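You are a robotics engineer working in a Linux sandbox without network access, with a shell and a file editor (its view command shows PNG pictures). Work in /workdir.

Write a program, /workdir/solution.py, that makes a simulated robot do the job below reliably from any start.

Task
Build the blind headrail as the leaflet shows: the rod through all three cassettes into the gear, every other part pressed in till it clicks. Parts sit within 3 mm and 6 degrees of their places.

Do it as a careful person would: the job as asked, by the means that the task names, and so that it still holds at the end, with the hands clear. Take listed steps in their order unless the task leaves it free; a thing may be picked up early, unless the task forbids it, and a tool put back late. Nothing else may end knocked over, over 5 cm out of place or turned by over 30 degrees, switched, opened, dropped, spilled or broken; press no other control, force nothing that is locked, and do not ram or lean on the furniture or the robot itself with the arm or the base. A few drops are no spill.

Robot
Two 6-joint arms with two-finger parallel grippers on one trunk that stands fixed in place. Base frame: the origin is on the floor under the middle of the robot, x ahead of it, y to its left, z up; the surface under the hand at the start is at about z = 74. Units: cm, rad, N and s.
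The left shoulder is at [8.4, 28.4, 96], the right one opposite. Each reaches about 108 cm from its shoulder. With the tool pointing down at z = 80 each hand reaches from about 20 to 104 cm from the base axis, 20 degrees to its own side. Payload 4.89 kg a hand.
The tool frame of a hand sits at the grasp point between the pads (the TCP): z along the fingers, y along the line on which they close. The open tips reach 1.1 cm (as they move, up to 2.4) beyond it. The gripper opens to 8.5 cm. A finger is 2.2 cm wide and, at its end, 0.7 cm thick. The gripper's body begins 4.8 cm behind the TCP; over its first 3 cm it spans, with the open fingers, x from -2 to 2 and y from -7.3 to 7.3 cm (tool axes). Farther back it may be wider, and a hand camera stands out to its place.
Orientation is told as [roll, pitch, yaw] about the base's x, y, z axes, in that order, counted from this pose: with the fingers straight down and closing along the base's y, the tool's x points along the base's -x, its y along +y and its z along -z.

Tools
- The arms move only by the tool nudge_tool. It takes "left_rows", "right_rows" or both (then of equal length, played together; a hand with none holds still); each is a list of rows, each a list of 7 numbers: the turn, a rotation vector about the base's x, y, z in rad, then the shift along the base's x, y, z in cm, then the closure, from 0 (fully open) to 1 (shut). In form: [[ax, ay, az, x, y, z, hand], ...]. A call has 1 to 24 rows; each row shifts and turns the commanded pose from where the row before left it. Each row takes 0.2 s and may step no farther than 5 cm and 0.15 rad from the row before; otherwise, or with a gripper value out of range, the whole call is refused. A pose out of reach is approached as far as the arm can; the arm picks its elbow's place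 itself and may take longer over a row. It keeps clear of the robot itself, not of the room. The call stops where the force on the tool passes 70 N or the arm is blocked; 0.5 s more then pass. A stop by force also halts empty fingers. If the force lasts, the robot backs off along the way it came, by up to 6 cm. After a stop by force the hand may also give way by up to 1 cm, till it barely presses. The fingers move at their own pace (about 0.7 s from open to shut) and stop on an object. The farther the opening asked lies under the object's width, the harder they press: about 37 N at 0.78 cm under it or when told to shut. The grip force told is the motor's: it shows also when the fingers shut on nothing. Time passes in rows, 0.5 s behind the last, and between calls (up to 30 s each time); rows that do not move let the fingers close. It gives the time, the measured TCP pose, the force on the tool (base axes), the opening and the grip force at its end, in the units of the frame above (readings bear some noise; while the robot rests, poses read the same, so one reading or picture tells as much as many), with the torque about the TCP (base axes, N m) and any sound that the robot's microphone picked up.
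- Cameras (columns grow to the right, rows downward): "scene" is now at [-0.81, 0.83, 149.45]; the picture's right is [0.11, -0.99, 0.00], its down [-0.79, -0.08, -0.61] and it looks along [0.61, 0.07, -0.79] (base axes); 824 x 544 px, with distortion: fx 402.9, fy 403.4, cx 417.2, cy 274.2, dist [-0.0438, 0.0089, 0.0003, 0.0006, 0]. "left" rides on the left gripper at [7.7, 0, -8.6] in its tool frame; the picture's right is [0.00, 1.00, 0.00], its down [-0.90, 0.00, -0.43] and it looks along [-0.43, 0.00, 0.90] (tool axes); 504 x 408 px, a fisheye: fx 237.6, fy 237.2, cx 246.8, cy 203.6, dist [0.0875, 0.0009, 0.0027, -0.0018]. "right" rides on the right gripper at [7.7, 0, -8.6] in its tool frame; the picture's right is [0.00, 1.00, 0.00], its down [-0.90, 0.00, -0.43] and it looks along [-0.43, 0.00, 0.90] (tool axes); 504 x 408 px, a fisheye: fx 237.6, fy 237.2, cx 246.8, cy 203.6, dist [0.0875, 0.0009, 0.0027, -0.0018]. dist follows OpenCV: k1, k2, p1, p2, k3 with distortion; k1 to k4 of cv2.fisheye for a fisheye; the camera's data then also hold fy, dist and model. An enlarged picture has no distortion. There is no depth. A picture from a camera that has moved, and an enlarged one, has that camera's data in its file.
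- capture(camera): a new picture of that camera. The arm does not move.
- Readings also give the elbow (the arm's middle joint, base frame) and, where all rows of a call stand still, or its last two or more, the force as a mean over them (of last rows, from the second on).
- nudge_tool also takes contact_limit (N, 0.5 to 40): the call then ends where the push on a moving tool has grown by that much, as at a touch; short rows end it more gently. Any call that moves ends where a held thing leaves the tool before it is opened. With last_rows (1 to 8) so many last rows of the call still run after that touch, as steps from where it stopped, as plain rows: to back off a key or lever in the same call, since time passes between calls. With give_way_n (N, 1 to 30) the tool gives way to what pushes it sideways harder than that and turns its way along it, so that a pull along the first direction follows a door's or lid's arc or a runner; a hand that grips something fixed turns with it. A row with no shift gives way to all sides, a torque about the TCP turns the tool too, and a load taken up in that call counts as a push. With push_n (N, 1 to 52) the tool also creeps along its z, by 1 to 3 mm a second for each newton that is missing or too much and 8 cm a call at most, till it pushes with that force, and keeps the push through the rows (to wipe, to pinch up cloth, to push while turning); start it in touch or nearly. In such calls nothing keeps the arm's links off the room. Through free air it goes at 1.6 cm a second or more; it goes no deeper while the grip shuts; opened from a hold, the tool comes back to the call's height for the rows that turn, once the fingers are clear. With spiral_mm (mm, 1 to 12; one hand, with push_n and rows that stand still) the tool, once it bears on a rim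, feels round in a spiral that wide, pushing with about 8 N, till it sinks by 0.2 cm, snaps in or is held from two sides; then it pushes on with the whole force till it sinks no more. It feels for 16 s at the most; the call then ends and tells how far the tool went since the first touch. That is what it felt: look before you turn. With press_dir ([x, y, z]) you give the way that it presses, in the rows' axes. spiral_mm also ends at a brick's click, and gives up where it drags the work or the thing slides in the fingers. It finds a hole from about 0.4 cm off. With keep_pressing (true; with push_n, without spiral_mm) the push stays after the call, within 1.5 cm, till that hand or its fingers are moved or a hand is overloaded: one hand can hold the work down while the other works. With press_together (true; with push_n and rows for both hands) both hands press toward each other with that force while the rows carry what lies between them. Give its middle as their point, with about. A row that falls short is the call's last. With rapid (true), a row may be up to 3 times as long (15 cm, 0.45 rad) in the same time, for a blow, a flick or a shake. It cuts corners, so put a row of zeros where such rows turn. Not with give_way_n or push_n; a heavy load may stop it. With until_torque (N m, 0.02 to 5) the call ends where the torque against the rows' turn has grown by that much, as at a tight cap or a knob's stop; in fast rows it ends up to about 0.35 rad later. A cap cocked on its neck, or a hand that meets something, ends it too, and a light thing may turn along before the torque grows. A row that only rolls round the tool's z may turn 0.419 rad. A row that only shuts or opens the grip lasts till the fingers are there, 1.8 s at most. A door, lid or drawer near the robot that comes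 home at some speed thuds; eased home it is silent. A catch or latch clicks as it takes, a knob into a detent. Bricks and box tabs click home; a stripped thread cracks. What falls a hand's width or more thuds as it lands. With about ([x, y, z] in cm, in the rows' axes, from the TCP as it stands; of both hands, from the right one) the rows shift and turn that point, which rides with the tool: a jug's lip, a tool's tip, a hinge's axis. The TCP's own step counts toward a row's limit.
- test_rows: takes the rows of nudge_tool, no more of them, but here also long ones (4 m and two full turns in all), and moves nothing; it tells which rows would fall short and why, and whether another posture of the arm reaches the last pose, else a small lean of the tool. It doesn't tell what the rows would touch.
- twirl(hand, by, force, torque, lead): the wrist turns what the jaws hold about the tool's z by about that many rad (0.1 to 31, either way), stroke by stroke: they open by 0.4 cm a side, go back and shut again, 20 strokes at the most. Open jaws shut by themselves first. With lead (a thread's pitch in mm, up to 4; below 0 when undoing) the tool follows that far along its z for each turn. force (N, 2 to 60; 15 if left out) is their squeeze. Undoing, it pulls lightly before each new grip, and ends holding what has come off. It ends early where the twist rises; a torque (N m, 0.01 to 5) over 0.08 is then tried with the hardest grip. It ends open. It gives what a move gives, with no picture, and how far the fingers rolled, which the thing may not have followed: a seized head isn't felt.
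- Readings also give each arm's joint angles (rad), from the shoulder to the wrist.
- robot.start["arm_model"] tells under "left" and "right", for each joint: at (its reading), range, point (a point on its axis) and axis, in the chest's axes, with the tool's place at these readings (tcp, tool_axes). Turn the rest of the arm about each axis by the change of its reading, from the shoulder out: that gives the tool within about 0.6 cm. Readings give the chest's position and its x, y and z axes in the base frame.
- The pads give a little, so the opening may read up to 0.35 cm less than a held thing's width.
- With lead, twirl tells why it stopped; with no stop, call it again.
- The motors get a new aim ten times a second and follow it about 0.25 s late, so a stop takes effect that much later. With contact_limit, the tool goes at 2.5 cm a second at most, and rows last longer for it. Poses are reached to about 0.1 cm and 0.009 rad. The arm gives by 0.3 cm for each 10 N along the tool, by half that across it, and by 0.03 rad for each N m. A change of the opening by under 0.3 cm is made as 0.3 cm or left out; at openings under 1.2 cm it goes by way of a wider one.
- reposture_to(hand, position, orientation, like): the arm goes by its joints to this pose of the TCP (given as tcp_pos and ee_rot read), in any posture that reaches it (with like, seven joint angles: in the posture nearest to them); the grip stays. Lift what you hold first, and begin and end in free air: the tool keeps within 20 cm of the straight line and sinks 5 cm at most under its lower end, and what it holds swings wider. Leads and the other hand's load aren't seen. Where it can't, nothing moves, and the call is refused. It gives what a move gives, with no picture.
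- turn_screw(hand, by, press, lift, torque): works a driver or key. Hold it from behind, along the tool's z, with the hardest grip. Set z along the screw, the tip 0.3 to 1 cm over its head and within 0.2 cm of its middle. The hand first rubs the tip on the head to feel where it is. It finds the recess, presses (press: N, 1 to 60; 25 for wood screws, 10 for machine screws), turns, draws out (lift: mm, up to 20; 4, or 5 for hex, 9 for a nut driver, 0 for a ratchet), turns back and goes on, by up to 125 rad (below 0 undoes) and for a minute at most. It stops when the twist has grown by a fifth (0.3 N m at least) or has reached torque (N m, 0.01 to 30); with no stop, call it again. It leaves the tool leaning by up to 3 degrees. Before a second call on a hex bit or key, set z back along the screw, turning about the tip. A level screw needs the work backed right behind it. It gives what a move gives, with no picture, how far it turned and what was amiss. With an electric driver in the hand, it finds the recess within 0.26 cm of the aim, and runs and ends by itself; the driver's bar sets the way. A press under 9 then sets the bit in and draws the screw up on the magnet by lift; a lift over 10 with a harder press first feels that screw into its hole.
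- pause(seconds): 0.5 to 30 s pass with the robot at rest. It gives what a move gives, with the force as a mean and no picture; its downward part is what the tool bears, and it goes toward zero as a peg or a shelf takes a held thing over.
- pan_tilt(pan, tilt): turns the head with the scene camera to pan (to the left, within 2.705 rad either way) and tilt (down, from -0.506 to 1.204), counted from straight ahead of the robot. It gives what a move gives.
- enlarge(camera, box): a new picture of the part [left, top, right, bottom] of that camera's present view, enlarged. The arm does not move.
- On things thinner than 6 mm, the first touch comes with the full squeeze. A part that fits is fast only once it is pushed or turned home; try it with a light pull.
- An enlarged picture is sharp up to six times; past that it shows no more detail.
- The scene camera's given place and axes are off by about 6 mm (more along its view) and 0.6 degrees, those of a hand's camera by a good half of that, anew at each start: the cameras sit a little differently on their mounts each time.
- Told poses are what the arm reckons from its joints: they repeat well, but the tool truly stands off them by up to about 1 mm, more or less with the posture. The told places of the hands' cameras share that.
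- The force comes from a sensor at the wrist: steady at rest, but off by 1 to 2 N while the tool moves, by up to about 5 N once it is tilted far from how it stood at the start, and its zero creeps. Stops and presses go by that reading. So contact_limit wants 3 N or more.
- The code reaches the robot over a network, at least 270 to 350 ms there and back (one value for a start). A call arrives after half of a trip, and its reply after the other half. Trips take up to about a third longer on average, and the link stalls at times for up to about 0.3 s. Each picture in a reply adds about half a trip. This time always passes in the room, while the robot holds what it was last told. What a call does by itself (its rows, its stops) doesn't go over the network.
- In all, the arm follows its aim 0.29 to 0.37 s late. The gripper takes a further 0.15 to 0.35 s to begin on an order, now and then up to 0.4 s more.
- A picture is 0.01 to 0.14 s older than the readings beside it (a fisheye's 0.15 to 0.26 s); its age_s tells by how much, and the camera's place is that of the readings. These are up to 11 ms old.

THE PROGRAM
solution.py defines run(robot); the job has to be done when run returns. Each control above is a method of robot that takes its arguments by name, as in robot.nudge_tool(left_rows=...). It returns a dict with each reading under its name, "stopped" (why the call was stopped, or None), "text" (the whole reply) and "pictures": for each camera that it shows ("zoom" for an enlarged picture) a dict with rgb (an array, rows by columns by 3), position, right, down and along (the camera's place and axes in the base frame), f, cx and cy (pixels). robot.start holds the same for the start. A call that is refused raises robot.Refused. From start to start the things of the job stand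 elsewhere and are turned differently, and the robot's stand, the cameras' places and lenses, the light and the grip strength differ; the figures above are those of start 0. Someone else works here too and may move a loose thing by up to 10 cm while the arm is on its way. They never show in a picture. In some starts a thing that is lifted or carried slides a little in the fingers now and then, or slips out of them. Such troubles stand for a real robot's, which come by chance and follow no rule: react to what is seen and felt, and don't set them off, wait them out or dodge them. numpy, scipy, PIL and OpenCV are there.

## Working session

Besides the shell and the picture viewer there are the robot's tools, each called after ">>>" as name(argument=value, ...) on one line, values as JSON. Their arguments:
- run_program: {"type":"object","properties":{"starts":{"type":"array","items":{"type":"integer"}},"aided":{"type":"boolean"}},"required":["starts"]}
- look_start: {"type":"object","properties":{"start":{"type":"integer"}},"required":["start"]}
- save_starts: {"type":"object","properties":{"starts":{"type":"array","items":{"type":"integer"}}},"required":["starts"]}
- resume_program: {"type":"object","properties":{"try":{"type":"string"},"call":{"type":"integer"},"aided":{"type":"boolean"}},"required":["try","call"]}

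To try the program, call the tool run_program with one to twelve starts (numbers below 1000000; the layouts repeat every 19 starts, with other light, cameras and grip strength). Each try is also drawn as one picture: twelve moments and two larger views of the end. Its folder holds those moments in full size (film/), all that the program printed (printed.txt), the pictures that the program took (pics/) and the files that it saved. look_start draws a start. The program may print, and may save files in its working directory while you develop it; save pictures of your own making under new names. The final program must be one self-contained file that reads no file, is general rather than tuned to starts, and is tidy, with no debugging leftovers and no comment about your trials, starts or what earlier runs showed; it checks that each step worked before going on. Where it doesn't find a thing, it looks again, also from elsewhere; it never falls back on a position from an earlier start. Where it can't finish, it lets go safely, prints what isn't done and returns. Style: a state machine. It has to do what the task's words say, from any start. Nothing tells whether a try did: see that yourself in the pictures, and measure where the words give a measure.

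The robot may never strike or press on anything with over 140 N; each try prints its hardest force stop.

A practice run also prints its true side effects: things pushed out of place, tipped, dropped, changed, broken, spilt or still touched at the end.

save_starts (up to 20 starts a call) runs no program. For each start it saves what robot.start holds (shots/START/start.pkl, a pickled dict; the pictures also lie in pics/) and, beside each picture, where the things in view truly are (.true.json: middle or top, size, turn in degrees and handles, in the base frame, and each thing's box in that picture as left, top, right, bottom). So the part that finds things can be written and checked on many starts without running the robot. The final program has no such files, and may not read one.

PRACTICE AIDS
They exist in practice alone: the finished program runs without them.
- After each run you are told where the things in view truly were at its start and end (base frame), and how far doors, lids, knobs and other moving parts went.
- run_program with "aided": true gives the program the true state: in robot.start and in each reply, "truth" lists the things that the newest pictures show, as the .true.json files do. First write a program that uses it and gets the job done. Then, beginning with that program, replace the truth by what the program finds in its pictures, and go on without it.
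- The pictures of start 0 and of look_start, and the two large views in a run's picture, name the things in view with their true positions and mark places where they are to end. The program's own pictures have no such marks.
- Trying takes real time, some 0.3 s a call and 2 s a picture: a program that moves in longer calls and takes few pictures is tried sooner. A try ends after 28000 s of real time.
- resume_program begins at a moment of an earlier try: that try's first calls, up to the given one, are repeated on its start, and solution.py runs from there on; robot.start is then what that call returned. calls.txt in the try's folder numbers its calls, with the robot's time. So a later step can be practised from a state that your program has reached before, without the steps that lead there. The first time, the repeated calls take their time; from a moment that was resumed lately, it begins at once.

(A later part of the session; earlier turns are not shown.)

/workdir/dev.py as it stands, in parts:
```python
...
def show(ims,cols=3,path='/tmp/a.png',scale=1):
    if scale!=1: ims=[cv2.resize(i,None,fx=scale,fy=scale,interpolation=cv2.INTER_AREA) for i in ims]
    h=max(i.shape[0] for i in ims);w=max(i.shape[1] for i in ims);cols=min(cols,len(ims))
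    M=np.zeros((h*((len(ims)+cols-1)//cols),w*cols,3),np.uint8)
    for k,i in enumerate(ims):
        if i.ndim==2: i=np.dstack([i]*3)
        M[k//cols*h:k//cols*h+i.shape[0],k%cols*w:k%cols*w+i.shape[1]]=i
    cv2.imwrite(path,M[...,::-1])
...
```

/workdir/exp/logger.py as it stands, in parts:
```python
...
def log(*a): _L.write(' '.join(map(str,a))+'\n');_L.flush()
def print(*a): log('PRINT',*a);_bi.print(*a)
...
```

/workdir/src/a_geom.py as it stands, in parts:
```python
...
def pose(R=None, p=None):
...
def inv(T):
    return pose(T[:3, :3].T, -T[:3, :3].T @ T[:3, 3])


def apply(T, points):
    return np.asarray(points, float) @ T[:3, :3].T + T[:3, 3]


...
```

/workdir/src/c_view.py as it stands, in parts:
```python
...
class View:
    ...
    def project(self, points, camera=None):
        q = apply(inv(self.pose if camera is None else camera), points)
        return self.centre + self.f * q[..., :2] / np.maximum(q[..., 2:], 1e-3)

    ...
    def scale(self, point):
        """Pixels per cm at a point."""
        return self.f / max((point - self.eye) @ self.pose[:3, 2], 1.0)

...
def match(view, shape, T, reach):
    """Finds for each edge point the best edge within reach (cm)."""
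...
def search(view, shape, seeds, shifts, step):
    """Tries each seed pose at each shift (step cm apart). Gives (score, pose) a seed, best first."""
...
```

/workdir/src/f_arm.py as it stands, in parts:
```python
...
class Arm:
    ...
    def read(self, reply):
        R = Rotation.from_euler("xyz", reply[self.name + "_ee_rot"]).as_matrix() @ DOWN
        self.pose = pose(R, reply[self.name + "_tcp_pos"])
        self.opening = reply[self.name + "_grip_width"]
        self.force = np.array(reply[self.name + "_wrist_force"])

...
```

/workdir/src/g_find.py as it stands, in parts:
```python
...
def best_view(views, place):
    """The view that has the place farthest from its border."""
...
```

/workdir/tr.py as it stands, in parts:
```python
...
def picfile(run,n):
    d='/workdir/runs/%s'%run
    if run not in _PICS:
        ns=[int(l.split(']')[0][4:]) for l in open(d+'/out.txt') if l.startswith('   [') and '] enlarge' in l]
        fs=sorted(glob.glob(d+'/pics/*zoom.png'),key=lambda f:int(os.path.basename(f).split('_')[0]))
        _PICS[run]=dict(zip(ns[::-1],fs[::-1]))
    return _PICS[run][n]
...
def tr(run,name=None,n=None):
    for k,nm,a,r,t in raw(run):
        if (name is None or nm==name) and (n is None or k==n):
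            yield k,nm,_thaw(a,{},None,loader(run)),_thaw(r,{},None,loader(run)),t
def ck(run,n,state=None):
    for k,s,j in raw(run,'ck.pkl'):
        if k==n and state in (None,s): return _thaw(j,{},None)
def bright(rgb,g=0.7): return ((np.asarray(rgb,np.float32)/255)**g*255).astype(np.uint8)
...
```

>>> run_program(starts=[1,5,7,8,11,12,13,14,15,16,17,18], aided=true)

```text
start 1: the program ran to its end; ended at 1110 s after 612 calls; force stops 0; side effects: none; picture: runs/022_start1/film.png
truly, at the start (base frame, cm): drive rod middle [45.8, 5.0, 76.3], turned -90.0 degrees; winder gear middle [50.3, 41.7, 76.5], turned 94.0 degrees; cord cassette middle [43.3, -33.8, 76.3], turned -97.0 degrees; cord cassette middle [56.8, -27.4, 76.3], turned 68.0 degrees; cord cassette middle [67.8, -4.0, 76.3], turned 11.0 degrees; end plug middle [83.7, -27.4, 74.9], turned 13.0 degrees; mounting clip middle [69.9, 5.6, 75.2], turned -87.0 degrees; mounting clip middle [42.6, 23.3, 75.7], turned 14.0 degrees; headrail channel middle [56.3, 8.0, 76.6], turned -90.0 degrees; headrail work board middle [55.3, 2.0, 75.0], turned -90.0 degrees
truly, at the end (base frame, cm): drive rod middle [56.4, 9.0, 76.8], turned -90.0 degrees; winder gear middle [56.5, 25.7, 77.5], turned -91.0 degrees; cord cassette middle [56.3, -3.2, 77.3], turned -91.0 degrees; cord cassette middle [56.4, 8.0, 77.3], turned 90.0 degrees; cord cassette middle [56.5, 19.2, 77.3], turned 90.0 degrees; end plug middle [56.3, -9.0, 77.4], turned 89.0 degrees; mounting clip middle [56.4, 13.6, 77.5], turned 89.0 degrees; mounting clip middle [56.4, 2.4, 77.5], turned 90.0 degrees
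The headrail is built.

start 5: the program ran to its end; ended at 1424 s after 711 calls; force stops 0; side effects: none; picture: runs/022_start5/film.png
truly, at the start (base frame, cm): drive rod middle [50.8, -5.0, 76.3], turned -90.0 degrees; winder gear middle [78.7, 6.9, 76.0], turned -163.0 degrees; cord cassette middle [69.0, -13.0, 76.3], turned 108.0 degrees; cord cassette middle [64.5, -29.2, 76.3], turned 44.0 degrees; cord cassette middle [77.8, -43.2, 76.0], turned 113.0 degrees; end plug middle [42.0, -24.4, 75.4], turned -180.0 degrees; mounting clip middle [69.3, 10.2, 75.7], turned 163.0 degrees; mounting clip middle [45.6, -2.9, 75.7], turned -63.0 degrees; headrail channel middle [61.3, -2.0, 76.6], turned -90.0 degrees; headrail work board middle [60.3, -8.0, 75.0], turned -90.0 degrees
truly, at the end (base frame, cm): drive rod middle [61.5, -0.6, 76.8], turned -90.0 degrees; winder gear middle [61.6, 16.0, 77.5], turned -90.0 degrees; cord cassette middle [61.6, 9.5, 77.3], turned 90.0 degrees; cord cassette middle [61.6, -1.7, 77.3], turned 90.0 degrees; cord cassette middle [61.5, -12.9, 77.3], turned 90.0 degrees; end plug middle [61.5, -18.7, 77.5], turned 90.0 degrees; mounting clip middle [65.8, 7.4, 75.9], turned -77.0 degrees; mounting clip middle [61.6, 3.9, 77.5], turned 90.0 degrees
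INSERT: the left hand was stopped on its way: stopped in row 9 (left hand): the held thing left the tool; the commanded pose is now the measured one
INSPECT: no clip shows where one was seen
INSPECT: no clip shows where one was seen
INSPECT: no clip shows where one was seen
INSPECT: no clip shows where one was seen

start 7: the program ran to its end; ended at 1102 s after 601 calls; force stops 0; side effects: none; picture: runs/022_start7/film.png
truly, at the start (base frame, cm): drive rod middle [50.8, 0.0, 76.3], turned -90.0 degrees; winder gear middle [77.2, 5.9, 76.3], turned -152.0 degrees; cord cassette middle [42.8, -10.3, 76.0], turned -124.0 degrees; cord cassette middle [72.6, -13.6, 76.3], turned -171.0 degrees; cord cassette middle [57.5, -31.6, 76.3], turned 21.0 degrees; end plug middle [41.0, -1.7, 74.9], turned 133.0 degrees; mounting clip middle [71.8, 35.7, 75.7], turned 59.0 degrees; mounting clip middle [56.8, 25.1, 75.7], turned -53.0 degrees; headrail work board middle [60.3, -3.0, 75.0], turned -90.0 degrees; headrail channel middle [61.3, 3.0, 76.6], turned -90.0 degrees; headrail leaflet middle [98.8, -2.7, 87.3], turned -103.0 degrees
truly, at the end (base frame, cm): drive rod middle [61.4, 4.1, 76.8], turned -90.0 degrees; winder gear middle [61.4, 20.8, 77.5], turned -90.0 degrees; cord cassette middle [61.4, 3.1, 77.3], turned -90.0 degrees; cord cassette middle [61.4, 14.3, 77.3], turned -90.0 degrees; cord cassette middle [61.5, -8.1, 77.3], turned -90.0 degrees; end plug middle [61.4, -14.0, 77.4], turned 90.0 degrees; mounting clip middle [61.4, -2.5, 77.5], turned 90.0 degrees; mounting clip middle [61.4, 8.7, 77.5], turned 90.0 degrees
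INSERT: the right hand was stopped on its way: stopped in row 4 (right hand): the held thing left the tool; the commanded pose is now the measured one
The headrail is built.

start 8: the program ran to its end; ended at 1208 s after 630 calls; force stops 0; side effects: none; picture: runs/022_start8/film.png
truly, at the start (base frame, cm): drive rod middle [45.8, 10.0, 76.3], turned -90.0 degrees; winder gear middle [41.6, 41.3, 76.5], turned -75.0 degrees; cord cassette middle [74.2, -30.3, 75.9], turned -46.0 degrees; cord cassette middle [63.7, -0.5, 76.3], turned -27.0 degrees; cord cassette middle [75.7, -10.2, 75.4], turned 147.0 degrees; end plug middle [60.6, -12.9, 75.8], turned 133.0 degrees; mounting clip middle [51.6, 49.0, 75.7], turned 68.0 degrees; mounting clip middle [47.6, 30.3, 75.7], turned 98.0 degrees; headrail channel middle [56.3, 13.0, 76.6], turned -90.0 degrees; headrail work board middle [55.3, 7.0, 75.0], turned -90.0 degrees
truly, at the end (base frame, cm): drive rod middle [56.2, 14.0, 76.8], turned -90.0 degrees; winder gear middle [56.2, 30.8, 77.5], turned -90.0 degrees; cord cassette middle [56.3, 1.8, 77.3], turned -90.0 degrees; cord cassette middle [56.2, 24.2, 77.3], turned 90.0 degrees; cord cassette middle [56.2, 13.0, 77.3], turned 90.0 degrees; end plug middle [56.3, -4.0, 77.4], turned 90.0 degrees; mounting clip middle [56.3, 7.4, 77.5], turned 90.0 degrees; mounting clip middle [56.2, 18.6, 77.5], turned -90.0 degrees
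The headrail is built.

start 11: the program ran to its end; ended at 1532 s after 834 calls; force stops 0; side effects: none; picture: runs/022_start11/film.png
truly, at the start (base frame, cm): drive rod middle [40.8, 10.0, 76.3], turned -90.0 degrees; winder gear middle [45.2, 50.8, 76.4], turned 36.0 degrees; cord cassette middle [48.4, -18.0, 76.3], turned -141.0 degrees; cord cassette middle [56.3, -38.7, 75.9], turned 18.0 degrees; cord cassette middle [61.4, -14.9, 76.3], turned -29.0 degrees; end plug middle [33.6, 10.9, 75.6], turned -180.0 degrees; mounting clip middle [60.2, 34.5, 75.7], turned 31.0 degrees; mounting clip middle [66.0, -1.9, 75.2], turned -61.0 degrees; headrail channel middle [51.3, 13.0, 76.6], turned -90.0 degrees; headrail work board middle [50.3, 7.0, 75.0], turned -90.0 degrees; headrail leaflet middle [84.9, 0.2, 87.3], turned -77.0 degrees
truly, at the end (base frame, cm): drive rod middle [51.8, 14.5, 76.8], turned -91.0 degrees; winder gear middle [52.0, 31.2, 77.5], turned -91.0 degrees; cord cassette middle [51.8, 13.4, 77.3], turned 89.0 degrees; cord cassette middle [51.7, 2.2, 77.3], turned -91.0 degrees; cord cassette middle [51.9, 24.6, 77.3], turned 89.0 degrees; end plug middle [51.6, -3.4, 77.3], turned 89.0 degrees; mounting clip middle [51.9, 19.0, 77.5], turned -91.0 degrees; mounting clip middle [51.7, 7.8, 77.5], turned -91.0 degrees; headrail channel middle [51.8, 13.4, 76.6], turned -91.0 degrees
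INSERT: the right hand was stopped on its way: stopped in row 13 (right hand): the held thing left the tool; the commanded pose is now the measured one
INSERT: the left hand was stopped on its way: stopped in row 21 (left hand): the held thing left the tool; the commanded pose is now the measured one
PICK: the right hand was stopped: stopped in row 5 (right hand): the held thing left the tool; the commanded pose is now the measured one
SET_DOWN: the left hand was stopped on its way: stopped in row 22 (left hand): the held thing left the tool; the commanded pose is now the measured one
INSERT: the right hand was stopped on its way: stopped in row 3 (right hand): the held thing left the tool; the commanded pose is now the measured one
The headrail is built.

start 12: the program ran to its end; ended at 1084 s after 603 calls; force stops 0; side effects: none; picture: runs/022_start12/film.png
truly, at the start (base frame, cm): drive rod middle [55.8, 10.0, 76.3], turned -90.0 degrees; winder gear middle [48.1, 32.0, 76.1], turned 169.0 degrees; cord cassette middle [84.3, -6.5, 75.9], turned 154.0 degrees; cord cassette middle [80.8, -27.5, 76.3], turned -50.0 degrees; cord cassette middle [75.8, -38.1, 75.9], turned -143.0 degrees; end plug middle [47.9, -29.5, 75.4], turned -180.0 degrees; mounting clip middle [82.8, 41.2, 75.2], turned -110.0 degrees; mounting clip middle [92.3, 46.0, 74.8], turned 89.0 degrees; headrail work board middle [65.3, 7.0, 75.0], turned -90.0 degrees; headrail channel middle [66.3, 13.0, 76.6], turned -90.0 degrees
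truly, at the end (base frame, cm): drive rod middle [66.3, 14.0, 76.8], turned -90.0 degrees; winder gear middle [66.2, 30.9, 77.5], turned -90.0 degrees; cord cassette middle [66.2, 24.4, 77.3], turned -90.0 degrees; cord cassette middle [66.2, 13.2, 77.3], turned 90.0 degrees; cord cassette middle [66.3, 2.0, 77.3], turned -90.0 degrees; end plug middle [66.3, -3.7, 77.4], turned 90.0 degrees; mounting clip middle [66.2, 18.8, 77.5], turned 90.0 degrees; mounting clip middle [66.3, 7.6, 77.5], turned 91.0 degrees
The headrail is built.

start 13: the program ran to its end; ended at 1185 s after 665 calls; force stops 0; side effects: none; picture: runs/022_start13/film.png
truly, at the start (base frame, cm): drive rod middle [35.8, 0.0, 76.3], turned -90.0 degrees; winder gear middle [53.0, 8.7, 76.5], turned -88.0 degrees; cord cassette middle [46.3, -23.0, 76.3], turned -4.0 degrees; cord cassette middle [40.8, -42.5, 76.3], turned 101.0 degrees; cord cassette middle [32.1, -38.1, 76.3], turned 38.0 degrees; end plug middle [42.5, -17.3, 75.8], turned -86.0 degrees; mounting clip middle [52.6, -2.2, 75.7], turned 59.0 degrees; mounting clip middle [62.0, 19.3, 75.2], turned -11.0 degrees; headrail channel middle [46.3, 3.0, 76.6], turned -90.0 degrees; headrail work board middle [45.3, -3.0, 75.0], turned -90.0 degrees; headrail leaflet middle [83.5, -0.7, 87.3], turned -97.0 degrees
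truly, at the end (base frame, cm): drive rod middle [46.3, 3.9, 76.8], turned -90.0 degrees; winder gear middle [46.3, 20.6, 77.5], turned -90.0 degrees; cord cassette middle [46.3, 14.1, 77.3], turned -90.0 degrees; cord cassette middle [46.3, -8.3, 77.3], turned -90.0 degrees; cord cassette middle [46.3, 2.9, 77.3], turned -90.0 degrees; end plug middle [46.3, -14.1, 77.5], turned 90.0 degrees; mounting clip middle [46.3, 8.5, 77.5], turned -90.0 degrees; mounting clip middle [46.3, -2.7, 77.5], turned -90.0 degrees
INSPECT: no gear shows where one was seen
SET_DOWN: the right hand was stopped on its way: stopped in row 14 (right hand): the held thing left the tool; the commanded pose is now the measured one
The headrail is built.

start 14: the program ran to its end; ended at 1048 s after 578 calls; force stops 0; side effects: none; picture: runs/022_start14/film.png
truly, at the start (base frame, cm): drive rod middle [50.8, 0.0, 76.3], turned -90.0 degrees; winder gear middle [67.5, 9.3, 76.5], turned 130.0 degrees; cord cassette middle [58.5, -18.3, 76.3], turned -9.0 degrees; cord cassette middle [56.6, -24.3, 76.3], turned -92.0 degrees; cord cassette middle [74.3, -40.1, 76.3], turned 171.0 degrees; end plug middle [42.3, -24.7, 75.4], turned 180.0 degrees; mounting clip middle [54.9, 18.5, 75.7], turned -173.0 degrees; mounting clip middle [74.2, 16.4, 75.7], turned -137.0 degrees; headrail channel middle [61.3, 3.0, 76.6], turned -90.0 degrees; headrail work board middle [60.3, -3.0, 75.0], turned -90.0 degrees; headrail leaflet middle [95.4, 0.6, 87.3], turned -79.0 degrees
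truly, at the end (base frame, cm): drive rod middle [61.5, 4.2, 76.8], turned -90.0 degrees; winder gear middle [61.4, 20.8, 77.5], turned -90.0 degrees; cord cassette middle [61.4, 14.3, 77.3], turned -89.0 degrees; cord cassette middle [61.4, 3.1, 77.3], turned -90.0 degrees; cord cassette middle [61.5, -8.1, 77.3], turned -90.0 degrees; end plug middle [61.5, -13.9, 77.4], turned 89.0 degrees; mounting clip middle [61.4, 8.7, 77.5], turned 90.0 degrees; mounting clip middle [61.5, -2.5, 77.5], turned -90.0 degrees
The headrail is built.

start 15: the program ran to its end; ended at 1408 s after 773 calls; force stops 0; side effects: none; picture: runs/022_start15/film.png
truly, at the start (base frame, cm): drive rod middle [40.8, 10.0, 76.3], turned -90.0 degrees; winder gear middle [38.1, 33.5, 76.5], turned 19.0 degrees; cord cassette middle [68.9, -4.3, 75.9], turned -54.0 degrees; cord cassette middle [64.8, -17.0, 76.3], turned 145.0 degrees; cord cassette middle [44.0, -21.0, 76.3], turned -1.0 degrees; end plug middle [54.1, -12.2, 75.8], turned -98.0 degrees; mounting clip middle [33.7, 23.3, 75.2], turned 16.0 degrees; mounting clip middle [68.1, 38.7, 75.2], turned 65.0 degrees; headrail channel middle [51.3, 13.0, 76.6], turned -90.0 degrees; headrail work board middle [50.3, 7.0, 75.0], turned -90.0 degrees
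truly, at the end (base frame, cm): drive rod middle [51.3, 14.3, 76.8], turned -91.0 degrees; winder gear middle [51.4, 31.0, 77.5], turned -90.0 degrees; cord cassette middle [51.4, 24.4, 77.3], turned 90.0 degrees; cord cassette middle [51.3, 13.2, 77.3], turned 90.0 degrees; cord cassette middle [51.2, 2.0, 77.3], turned -90.0 degrees; end plug middle [51.2, -3.7, 77.4], turned 90.0 degrees; mounting clip middle [51.3, 18.8, 77.5], turned -91.0 degrees; mounting clip middle [51.3, 7.6, 77.5], turned 90.0 degrees; headrail channel middle [51.3, 13.2, 76.6], turned -90.0 degrees
PICK: the left hand was stopped: stopped in row 5 (left hand): the held thing left the tool; the commanded pose is now the measured one
INSERT: the right hand was stopped on its way: stopped in row 14 (right hand): the held thing left the tool; the commanded pose is now the measured one
SET_DOWN: the right hand was stopped on its way: stopped in row 5 (right hand): the held thing left the tool; the commanded pose is now the measured one
SET_DOWN: the right hand was stopped on its way: stopped in row 5 (right hand): the held thing left the tool; the commanded pose is now the measured one
INSERT: the left hand was stopped on its way: stopped in row 13 (left hand): the held thing left the tool; the commanded pose is now the measured one
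The headrail is built.

start 16: the program ran to its end; ended at 1350 s after 716 calls; force stops 0; side effects: none; picture: runs/022_start16/film.png
truly, at the start (base frame, cm): drive rod middle [45.8, 0.0, 76.3], turned -90.0 degrees; winder gear middle [56.2, 41.5, 76.1], turned 70.0 degrees; cord cassette middle [68.3, -5.6, 76.3], turned 125.0 degrees; cord cassette middle [73.1, -37.1, 75.9], turned 98.0 degrees; cord cassette middle [55.0, -44.6, 76.3], turned 106.0 degrees; end plug middle [59.9, -23.7, 75.8], turned -42.0 degrees; mounting clip middle [49.2, 36.0, 75.7], turned 36.0 degrees; mounting clip middle [50.1, 13.1, 75.7], turned -47.0 degrees; headrail channel middle [56.3, 3.0, 76.6], turned -90.0 degrees; headrail work board middle [55.3, -3.0, 75.0], turned -90.0 degrees
truly, at the end (base frame, cm): drive rod middle [56.3, 4.4, 76.8], turned -90.0 degrees; winder gear middle [56.4, 21.2, 77.5], turned -90.0 degrees; cord cassette middle [56.4, 14.6, 77.3], turned -90.0 degrees; cord cassette middle [56.3, 3.4, 77.3], turned -90.0 degrees; cord cassette middle [56.2, -7.8, 77.3], turned 90.0 degrees; end plug middle [56.2, -13.4, 77.4], turned 90.0 degrees; mounting clip middle [56.3, -2.2, 77.5], turned 90.0 degrees; mounting clip middle [56.3, 9.0, 77.5], turned 90.0 degrees
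INSERT: the right hand was stopped on its way: stopped in row 10 (right hand): the held thing left the tool; the commanded pose is now the measured one
INSERT: the right hand was stopped on its way: stopped in row 17 (right hand): the held thing left the tool; the commanded pose is now the measured one
The headrail is built.

start 17: the program ran to its end; ended at 1218 s after 638 calls; force stops 0; side effects: none; picture: runs/022_start17/film.png
truly, at the start (base frame, cm): drive rod middle [55.8, -5.0, 76.3], turned -90.0 degrees; winder gear middle [72.1, 5.7, 76.5], turned 130.0 degrees; cord cassette middle [71.3, -24.2, 76.3], turned -99.0 degrees; cord cassette middle [58.6, -49.4, 76.3], turned 55.0 degrees; cord cassette middle [53.6, -29.6, 76.3], turned -77.0 degrees; end plug middle [72.1, -18.6, 75.8], turned -71.0 degrees; mounting clip middle [82.7, 26.0, 75.2], turned -102.0 degrees; mounting clip middle [60.0, 2.3, 75.7], turned -49.0 degrees; headrail channel middle [66.3, -2.0, 76.6], turned -90.0 degrees; headrail work board middle [65.3, -8.0, 75.0], turned -90.0 degrees
truly, at the end (base frame, cm): drive rod middle [67.0, -0.8, 76.8], turned -90.0 degrees; winder gear middle [67.0, 15.9, 77.5], turned -90.0 degrees; cord cassette middle [67.0, 9.4, 77.3], turned 90.0 degrees; cord cassette middle [66.9, -13.0, 77.3], turned 90.0 degrees; cord cassette middle [66.9, -1.8, 77.3], turned 90.0 degrees; end plug middle [66.9, -18.7, 77.4], turned 89.0 degrees; mounting clip middle [66.9, -7.4, 77.5], turned -90.0 degrees; mounting clip middle [67.0, 3.8, 77.5], turned 90.0 degrees
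The headrail is built.

start 18: the program ran to its end; ended at 1209 s after 674 calls; force stops 0; side effects: none; picture: runs/022_start18/film.png
truly, at the start (base frame, cm): drive rod middle [50.8, 0.0, 76.3], turned -90.0 degrees; winder gear middle [58.4, 37.1, 76.5], turned 58.0 degrees; cord cassette middle [74.5, -15.4, 76.3], turned -31.0 degrees; cord cassette middle [41.8, -23.4, 75.4], turned -83.0 degrees; cord cassette middle [58.4, -28.6, 76.3], turned 69.0 degrees; end plug middle [66.3, -43.7, 75.8], turned -42.0 degrees; mounting clip middle [59.4, 29.5, 75.7], turned 160.0 degrees; mounting clip middle [81.2, 9.7, 74.8], turned 132.0 degrees; headrail work board middle [60.3, -3.0, 75.0], turned -90.0 degrees; headrail channel middle [61.3, 3.0, 76.6], turned -90.0 degrees
truly, at the end (base frame, cm): drive rod middle [61.2, 4.0, 76.8], turned -90.0 degrees; winder gear middle [61.4, 20.7, 77.5], turned -90.0 degrees; cord cassette middle [61.4, 14.1, 77.3], turned -91.0 degrees; cord cassette middle [61.2, -8.3, 77.3], turned -91.0 degrees; cord cassette middle [61.3, 2.9, 77.3], turned 90.0 degrees; end plug middle [61.1, -14.0, 77.4], turned 90.0 degrees; mounting clip middle [61.2, -2.7, 77.5], turned 89.0 degrees; mounting clip middle [61.3, 8.5, 77.5], turned -91.0 degrees
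INSERT: the right hand was stopped on its way: stopped in row 10 (right hand): the held thing left the tool; the commanded pose is now the measured one
INSERT: the right hand was stopped on its way: stopped in row 7 (right hand): the held thing left the tool; the commanded pose is now the measured one
The headrail is built.
```

```bash
cd /workdir; grep -v '^   \[' runs/022_start5/out.txt | cut -c1-220 | tail -62
```

```text
  > find_parts 4.4s [('clip', 0.9, 'd=[ 0.13  0.   -0.36] y')]
  > find_parts 16.2s [('clip', 0.9, 'd=[ 0.13  0.   -0.36] y'), ('clip', 0.76, 'd=[ -4.52 -45.98  -0.62'), ('clip', 0.75, 'd=[ -4.57 -41.74  -0.58'), ('clip', 0.75, 'd=[-25.28  31.76  -0.86'), ('clip', 0.73, 'd=[ -4.56 -
== CHOOSE call 575 t 1101.5 real 1187 clip [69.24 10.26 75.7 ] x[-0.96  0.29 -0.  ] z[-0.  0.  1.]
== INSPECT call 575 t 1101.5 real 1187 clip [45.56 -2.9  75.59] x[-0.44  0.9  -0.02] z[0.04 0.05 1.  ]
  > find_near 0.3s clip [0.89, 0.89, 0.88, 0.54]
  > way_up 0.0s clip sure inf sup 0.89 [45.56 -2.83 75.55] x[-0.46  0.89 -0.  ] z[0.01 0.01 1.  ] TRUE d=[-0.04  0.07 -0.15] yaw -63.0 tilt 0
  > find_near 0.3s clip [0.83, 0.77]
  > way_up 0.0s clip sure inf sup 0.85 [45.57 -2.81 75.58] x[-0.47  0.88 -0.01] z[-0.01  0.    1.  ] TRUE d=[-0.03  0.09 -0.12] yaw -63.0 tilt 0
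== PICK call 581 t 1137.0 real 1204 clip [45.57 -2.81 75.58] x[-0.47  0.88 -0.01] z[-0.01  0.    1.  ]
  > find_again 0.0s clip sup 0.87 moved [-0.02  0.01 -0.04] 1.7deg TRUE d=[-0.05  0.1  -0.15] yaw -63.0 tilt 0
== INSERT call 591 t 1158.5 real 1219 clip [45.53 -2.76 75.68] x[-0.47  0.88  0.  ] z[ 0. -0.  1.]
  > find_held 0.1s clip sup 0.83 moved [-0.09  0.01  0.09] 0.0deg TRUE d=[-0.    0.03 -0.13] yaw 90.0 tilt 0
  > find_rail 0.2s sup 0.83 marks 0.65 moved [ 0.19  0.01 -0.09] 0.02deg TRUE d=[ 0.02  0.04 -0.09] yaw -90.0 tilt 0
  > find_held 0.1s clip sup 0.78 moved [-0.   -0.01  0.  ] 0.2deg TRUE d=[-0.04  0.05 -0.15] yaw 90.0 tilt 0
  > find_rail 0.2s sup 0.88 marks 0.70 moved [ 0.02  0.   -0.12] -0.04deg TRUE d=[ 0.05  0.04 -0.12] yaw -90.0 tilt 0
== LOWER call 601 t 1176.4 real 1239 clip [61.56  4.05 79.65] x[ 0.01 -1.   -0.  ] z[ 0. -0.  1.]
== PRESS call 604 t 1183.9 real 1246 clip [61.55  3.9  77.47] x[ 0. -1. -0.] z[ 0. -0.  1.]
  > find_rail 0.3s sup 0.87 marks 0.79 moved [-0.03  0.01 -0.1 ] -0.02deg TRUE d=[ 0.02  0.06 -0.1 ] yaw -90.0 tilt 0
  > find_held 0.2s clip sup 0.81 moved [-0.07 -0.02 -0.07] 0.1deg TRUE d=[-0.08  0.13 -0.19] yaw 90.0 tilt 0
  > seating [-0.07  0.02  0.07] [0.  0.1 0. ] clicked False TRUE [-0.    0.1   0.15] tilt 0
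  > find_rail 0.3s sup 0.85 marks 0.72 moved [ 0.05  0.03 -0.09] -0.03deg TRUE d=[-0.03  0.09 -0.09] yaw -90.0 tilt 0
  > find_held 0.2s clip sup 0.85 moved [ 0.01  0.01 -0.02] 0.1deg TRUE d=[-0.05  0.08 -0.12] yaw 90.0 tilt 0
  > seating [ 0.01 -0.01  0.02] [0.  0.1 0. ] clicked True TRUE [-0.    0.    0.05] tilt 0
== SURVEY call 622 t 1212.1 real 1279 clip 
== CHOOSE call 631 t 1218.6 real 1288 clip 
== INSPECT call 631 t 1218.6 real 1288 clip [ 41.08 -48.88  75.08] x[0.89 0.01 0.46] z[ 0.46  0.03 -0.89]
  > find_near 0.3s clip []
  > find_near 0.3s clip [0.59]
  > find_near 0.4s clip [0.53, 0.48, 0.45, 0.44]
PRINT INSPECT: no clip shows where one was seen
== RECOVER call 640 t 1238.9 real 1300 clip [ 41.08 -48.88  75.08] x[0.89 0.01 0.46] z[ 0.46  0.03 -0.89]
== SURVEY call 644 t 1247.6 real 1304 clip [ 41.08 -48.88  75.08] x[0.89 0.01 0.46] z[ 0.46  0.03 -0.89]
  > find_parts 4.1s []
  > find_parts 16.2s [('clip', 0.79, 'd=[-20.6  -34.04  -2.55'), ('clip', 0.79, 'd=[-20.98  20.31  -2.43'), ('clip', 0.76, 'd=[-20.51 -52.79  -2.44'), ('clip', 0.75, 'd=[-25.31  31.71  -0.8 '), ('clip', 0.74, 'd=[-20.56 
== CHOOSE call 653 t 1250.6 real 1332 clip [ 41.08 -48.88  75.08] x[0.89 0.01 0.46] z[ 0.46  0.03 -0.89]
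== INSPECT call 653 t 1250.6 real 1332 clip [ 41.   -30.14  74.95] x[0.91 0.01 0.42] z[ 0.42  0.01 -0.91]
  > find_near 0.2s clip []
  > find_near 0.3s clip [0.34, 0.31]
  > find_near 0.3s clip []
PRINT INSPECT: no clip shows where one was seen
== RECOVER call 664 t 1300.6 real 1356 clip [ 41.   -30.14  74.95] x[0.91 0.01 0.42] z[ 0.42  0.01 -0.91]
== SURVEY call 668 t 1309.3 real 1360 clip [ 41.   -30.14  74.95] x[0.91 0.01 0.42] z[ 0.42  0.01 -0.91]
  > find_parts 4.0s []
  > find_parts 15.9s [('clip', 0.79, 'd=[-20.99  20.3   -2.45'), ('clip', 0.79, 'd=[-20.61 -34.05  -2.54'), ('clip', 0.76, 'd=[-20.52 -52.83  -2.46'), ('clip', 0.75, 'd=[-25.32  31.7   -0.8 '), ('clip', 0.74, 'd=[-20.58 
== CHOOSE call 677 t 1312.3 real 1387 clip [ 41.   -30.14  74.95] x[0.91 0.01 0.42] z[ 0.42  0.01 -0.91]
== INSPECT call 677 t 1312.3 real 1387 clip [40.61 24.2  75.05] x[0.88 0.   0.47] z[ 0.47  0.01 -0.88]
  > find_near 0.4s clip [0.41]
  > find_near 0.4s clip []
  > find_near 0.3s clip []
PRINT INSPECT: no clip shows where one was seen
== RECOVER call 688 t 1362.9 real 1413 clip [40.61 24.2  75.05] x[0.88 0.   0.47] z[ 0.47  0.01 -0.88]
== SURVEY call 692 t 1371.6 real 1417 clip [40.61 24.2  75.05] x[0.88 0.   0.47] z[ 0.47  0.01 -0.88]
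  > find_parts 4.1s []
  > find_parts 19.0s [('clip', 0.78, 'd=[-20.59 -34.04  -2.55'), ('clip', 0.75, 'd=[-20.49 -52.82  -2.48'), ('clip', 0.75, 'd=[-25.29  31.76  -0.84'), ('clip', 0.74, 'd=[-20.56 -48.6   -2.43'), ('clip', 0.72, 'd=[-20.55 
== CHOOSE call 701 t 1377.2 real 1449 clip [40.61 24.2  75.05] x[0.88 0.   0.47] z[ 0.47  0.01 -0.88]
== INSPECT call 701 t 1377.2 real 1449 clip [40.51 39.16 75.06] x[0.88 0.   0.47] z[ 0.47  0.01 -0.88]
  > find_near 0.1s clip []
  > find_near 0.1s clip [0.46]
  > find_near 0.1s clip []
PRINT INSPECT: no clip shows where one was seen
== RECOVER call 711 t 1423.7 real 1470 clip [40.51 39.16 75.06] x[0.88 0.   0.47] z[ 0.47  0.01 -0.88]
END real 1470 t 1423.7 calls 711
```

```bash
cd /workdir && cat > /tmp/v1.py <<'E'
exec(open('/workdir/tr.py').read())
for k,nm,a,r,t in tr('022_start5','find_parts',653):
    V=a[0]
p=np.array([65.8,7.4,75.9]);v=best_view(V,p)
uv=v.project(p).astype(int)
print(v.rgb.shape,v.scale(p))
im=cv2.resize(cv2.getRectSubPix(bright(v.rgb),(200,160),tuple(map(float,uv))),None,fx=4,fy=4,interpolation=cv2.INTER_CUBIC)
show([bright(v.rgb),im],2)
E
python3 /tmp/v1.py
```

```text
(543, 824, 3) 15.987253873357199
```

View /tmp/a.png

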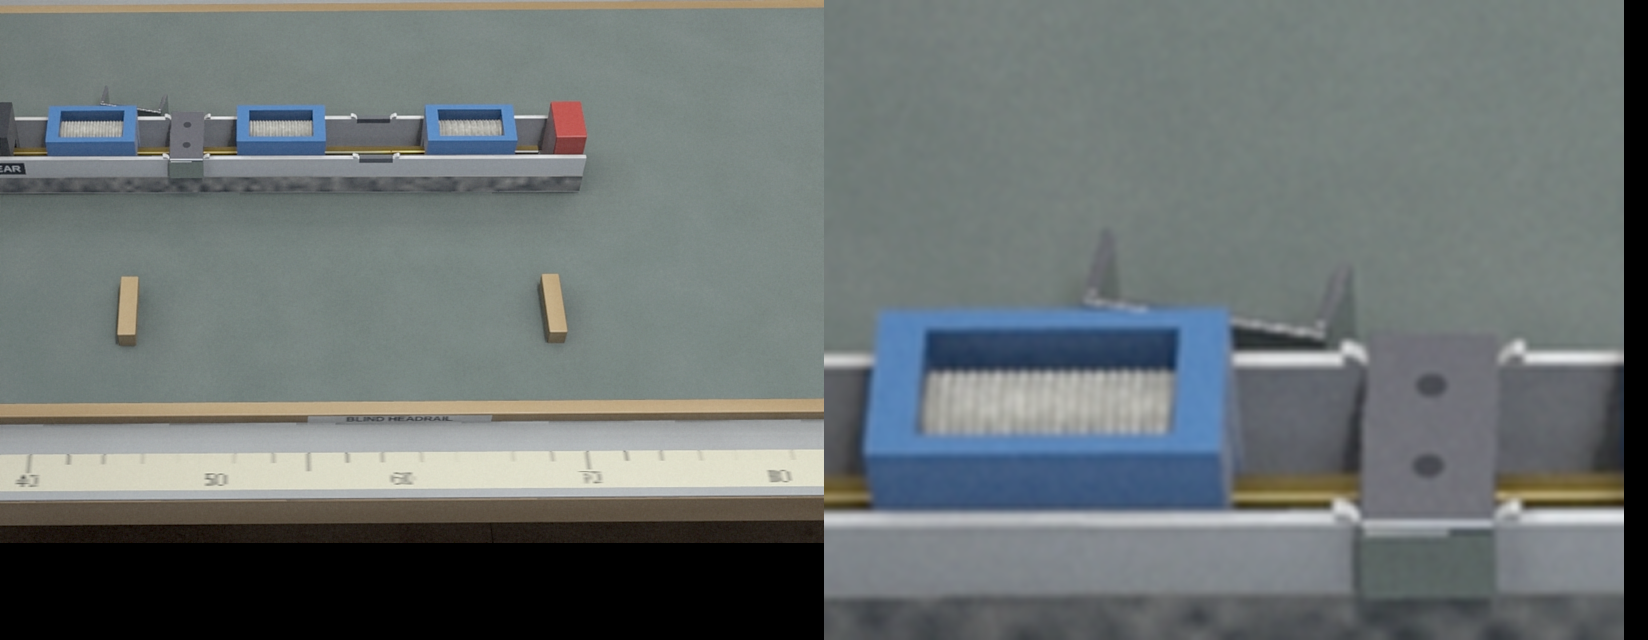

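```bash
cd /workdir && cat > /tmp/t15.py <<'E'
exec(open('/workdir/tr.py').read())
import re,sys
for run in sorted(os.path.basename(d) for p in sys.argv[1:] for d in glob.glob('/workdir/runs/%s*'%p)):
    L=open('/workdir/runs/%s/out.txt'%run).read().split('\n')
    for i,l in enumerate(L):
        if l.startswith('PRINT') and 'left the tool' in l:
            m=re.match(r'\s+\[(\d+)\] t=([\d.]+) \w \d+ \S* ?(\[.*?\])',L[i-1]);n=int(m[1]);p=np.array(eval(m[3]))
            j=ck(run,n,'RECOVER');T=j.arm.pose@j.hold;kind=j.part.kind.name if j.part else 'rod'
            nxt=next((x for x in L[i:] if 'way_up' in x or 'find_rod' in x and kind=='rod'),'')
            fp=next((x for x in L[i:] if 'find_parts' in x),'')
            ch=j.bench.channel
            mm=re.search(r'(\[.*?\]) x\[.*TRUE (.*)',nxt)
            q=np.array([float(x) for x in mm[1][1:-1].split()]) if mm else np.zeros(3)
            print(run,n,l[6:12],kind,'drop',np.round(apply(inv(ch),T[:3,3]),1),'rest',np.round(apply(inv(ch),q),1),'d %.1f'%np.linalg.norm((q-T[:3,3])[:2]),mm[2][-18:] if mm else '',fp[16:45])
E
python3 /tmp/t15.py 021 022
```

```text
021_start7 214 SET_DO cassette drop [ 26.9 -13.3   7. ] rest [34.8 -3.4  1.4] d 12.7 ] yaw 21.0 tilt 90 .5s []
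021_start9 90 PICK:  gear drop [-6.  11.   7.2] rest [-4.8 11.2  2.1] d 1.2 ] yaw 151.0 tilt 0 .5s [('gear', 0.87, 'd=[ 0.47
021_start9 118 INSERT gear drop [-14.2   3.8   8.7] rest [-12.7   6.1   2.1] d 2.8  yaw -144.0 tilt 0 0.4s [('gear', 0.87, 'd=[ 0.0
022_start11 156 INSERT cassette drop [2.5 4.  8.6] rest [7.7 5.6 2.2] d 5.4 8] yaw 36.0 tilt 0 .9s [('cassette', 0.9, 'd=[-0
022_start11 185 INSERT cassette drop [-4.1  2.1  8.7] rest [ 3.  10.6  2.2] d 11.1  yaw 47.0 tilt 180 .8s [('cassette', 0.89, 'd=[-
022_start11 375 PICK:  cassette drop [52.   4.6  4. ] rest [52.   4.6  0.9] d 0.1  yaw 17.0 tilt 101 .6s [('cassette', 0.86, 'd=[-
022_start11 561 SET_DO plug drop [  1.6 -10.    5.4] rest [  0.3 -14.8   0.7] d 5.0 ] yaw 32.0 tilt 90 .9s [('plug', 0.91, 'd=[-0.06
022_start11 759 INSERT clip drop [15.1 14.4  7.3] rest [16.  14.5  0.2] d 0.9  yaw -49.0 tilt 13 .3s [('clip', 0.87, 'd=[ 0.  
022_start13 374 SET_DO plug drop [16.2 10.3  7.4] rest [16.9  7.8  0.9] d 2.6 ] yaw 35.0 tilt 90 .8s [('plug', 0.9, 'd=[0.06 0
022_start15 88 PICK:  gear drop [-22.   -9.    5.3] rest [-22.1  -8.9   2.2] d 0.1 ] yaw -60.0 tilt 0 .9s [('gear', 0.81, 'd=[0.04 
022_start15 192 INSERT cassette drop [ 5.7 11.6  5.9] rest [ 7.5 12.8  2.1] d 2.2 ] yaw -74.0 tilt 0 .2s [('cassette', 0.94, 'd=[-
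022_start15 410 SET_DO plug drop [22.9  5.7  3.9] rest [24.8  3.6  1. ] d 2.8  yaw 126.0 tilt 90 .7s [('plug', 0.93, 'd=[-0.04
022_start15 528 SET_DO plug drop [18.  11.   4.7] rest [15.8  8.1  1. ] d 3.7 ] yaw 41.0 tilt 90 .8s [('plug', 0.92, 'd=[-0.05
022_start15 697 INSERT clip drop [0.8 2.5 7.2] rest [-6.   5.5  0.7] d 7.5 ] yaw 102.0 tilt 0 .1s [('clip', 0.83, 'd=[ 0.05
022_start16 253 INSERT cassette drop [27.6 13.7  5.5] rest [31.2 19.   0.6] d 6.4 yaw -116.0 tilt 90 .1s [('cassette', 0.93, 'd=[0
022_start16 367 INSERT cassette drop [11.6  0.2  8.5] rest [14.2  7.3  1.5] d 7.6 ] yaw 95.0 tilt 90 .9s [('cassette', 0.84, 'd=[0
022_start18 240 INSERT cassette drop [6.8 4.5 8.5] rest [9.5 6.4 2.2] d 3.3 ] yaw -38.0 tilt 0 .9s [('cassette', 0.91, 'd=[-
022_start18 269 INSERT cassette drop [7.1 4.8 8.5] rest [8.2 5.5 2.1] d 1.3 ] yaw -21.0 tilt 0 .8s [('cassette', 0.93, 'd=[-
022_start5 561 INSERT clip drop [-9.2  4.5  7.2] rest [  1.1 -15.8   0.6] d 22.8 ] yaw -63.0 tilt 0 .4s [('clip', 0.9, 'd=[ 0.13 
022_start7 301 INSERT cassette drop [21.9 10.7  8.6] rest [22.1 11.2  2.1] d 0.5 01] yaw 3.0 tilt 0 .2s [('cassette', 0.9, 'd=[-0
```

```bash
cd /workdir && cat runs/02[012]_*/out.txt | grep '> way_up' | awk '{print $4,$8}' | sort | awk '{a[$1]=a[$1]" "$2} END{for(k in a) print k, substr(a[k],1,150)}'; cat > /tmp/v1.py <<'E'
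exec(open('/workdir/tr.py').read())
run='022_start5'
def tiles(n):
    return [cv2.GaussianBlur(cv2.imread(picfile(run,k)).astype(np.float32),(0,0),1.1) for k in range(n-5,n+1)]
ns=[int(l.split()[3]) for l in open('/workdir/runs/%s/out.txt'%run) if l.startswith('== CHOOSE')]
print(ns)
E
python3 /tmp/v1.py; grep -E '^== (SURVEY|CHOOSE|RECOVER)' runs/022_start5/out.txt | cut -c1-50 | sed -n 12,26p
```

```text
clip  0.54 0.63 0.70 0.70 0.71 0.72 0.75 0.76 0.76 0.77 0.77 0.77 0.77 0.78 0.78 0.79 0.79 0.79 0.80 0.80 0.80 0.81 0.81 0.82 0.82 0.82 0.82 0.83 0.83 0.83
cassette  0.54 0.66 0.69 0.75 0.76 0.78 0.79 0.79 0.80 0.80 0.80 0.80 0.81 0.81 0.81 0.81 0.82 0.82 0.82 0.82 0.82 0.82 0.82 0.82 0.82 0.83 0.83 0.83 0.83 0.83
gear  0.63 0.67 0.69 0.73 0.74 0.75 0.77 0.78 0.78 0.78 0.78 0.78 0.78 0.79 0.79 0.79 0.79 0.80 0.80 0.81 0.81 0.81 0.81 0.82 0.82 0.82 0.83 0.83 0.83 0.83
plug  0.81 0.82 0.82 0.82 0.82 0.83 0.83 0.83 0.84 0.84 0.84 0.84 0.84 0.84 0.84 0.84 0.84 0.84 0.85 0.85 0.85 0.85 0.86 0.86 0.86 0.86 0.86 0.86 0.86 0.86
[62, 85, 135, 157, 173, 222, 244, 290, 312, 328, 375, 445, 474, 497, 544, 575, 631, 653, 677, 701]
== CHOOSE call 290 t 542.1 real 640 cassette 
== CHOOSE call 312 t 590.2 real 676 cassette [ 80.
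== CHOOSE call 328 t 624.8 real 704 cassette [ 80.
== SURVEY call 366 t 697.4 real 771 rod 
== CHOOSE call 375 t 703.1 real 781 rod 
== SURVEY call 433 t 839.4 real 951 plug 
== CHOOSE call 445 t 852.1 real 964 plug 
== CHOOSE call 474 t 917.0 real 1005 plug [52.25 -
== CHOOSE call 497 t 973.3 real 1045 plug [52.22 -
== SURVEY call 535 t 1039.8 real 1115 clip 
== CHOOSE call 544 t 1045.5 real 1124 clip 
== RECOVER call 561 t 1084.7 real 1148 clip [69.24
== SURVEY call 565 t 1092.5 real 1152 clip [69.24 
== CHOOSE call 575 t 1101.5 real 1187 clip [69.24 
== SURVEY call 622 t 1212.1 real 1279 clip 
```

```bash
cd /workdir && cat > /tmp/v1.py <<'E'
exec(open('/workdir/tr.py').read())
run='022_start5'
def tiles(n):
    return [cv2.GaussianBlur(cv2.imread(picfile(run,k)).astype(np.float32),(0,0),1.1) for k in range(n-5,n+1)]
A,B=tiles(544),tiles(575)
ims=[]
for a,b in zip(A,B):
    d=np.log(b+12)-np.log(a+12);m=np.median(d,axis=(0,1));d=np.abs(d-m).max(2)
    print(m,np.percentile(d,[50,90,99,99.9]))
    ims.append(np.clip(d*1000,0,255).astype(np.uint8))
show([ims[i] for i in (5,4,3,2,1,0)],3,scale=.7)
E
python3 /tmp/v1.py
```

```text
[-0. -0. -0.] [0.01  0.03  0.085 0.136]
[0. 0. 0.] [0.01  0.024 0.109 1.066]
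[0. 0. 0.] [0.011 0.026 0.112 0.926]
[-0. -0.  0.] [0.008 0.017 0.026 0.036]
[0. 0. 0.] [0.008 0.019 0.153 1.395]
[0. 0. 0.] [0.01  0.021 0.114 1.299]
```

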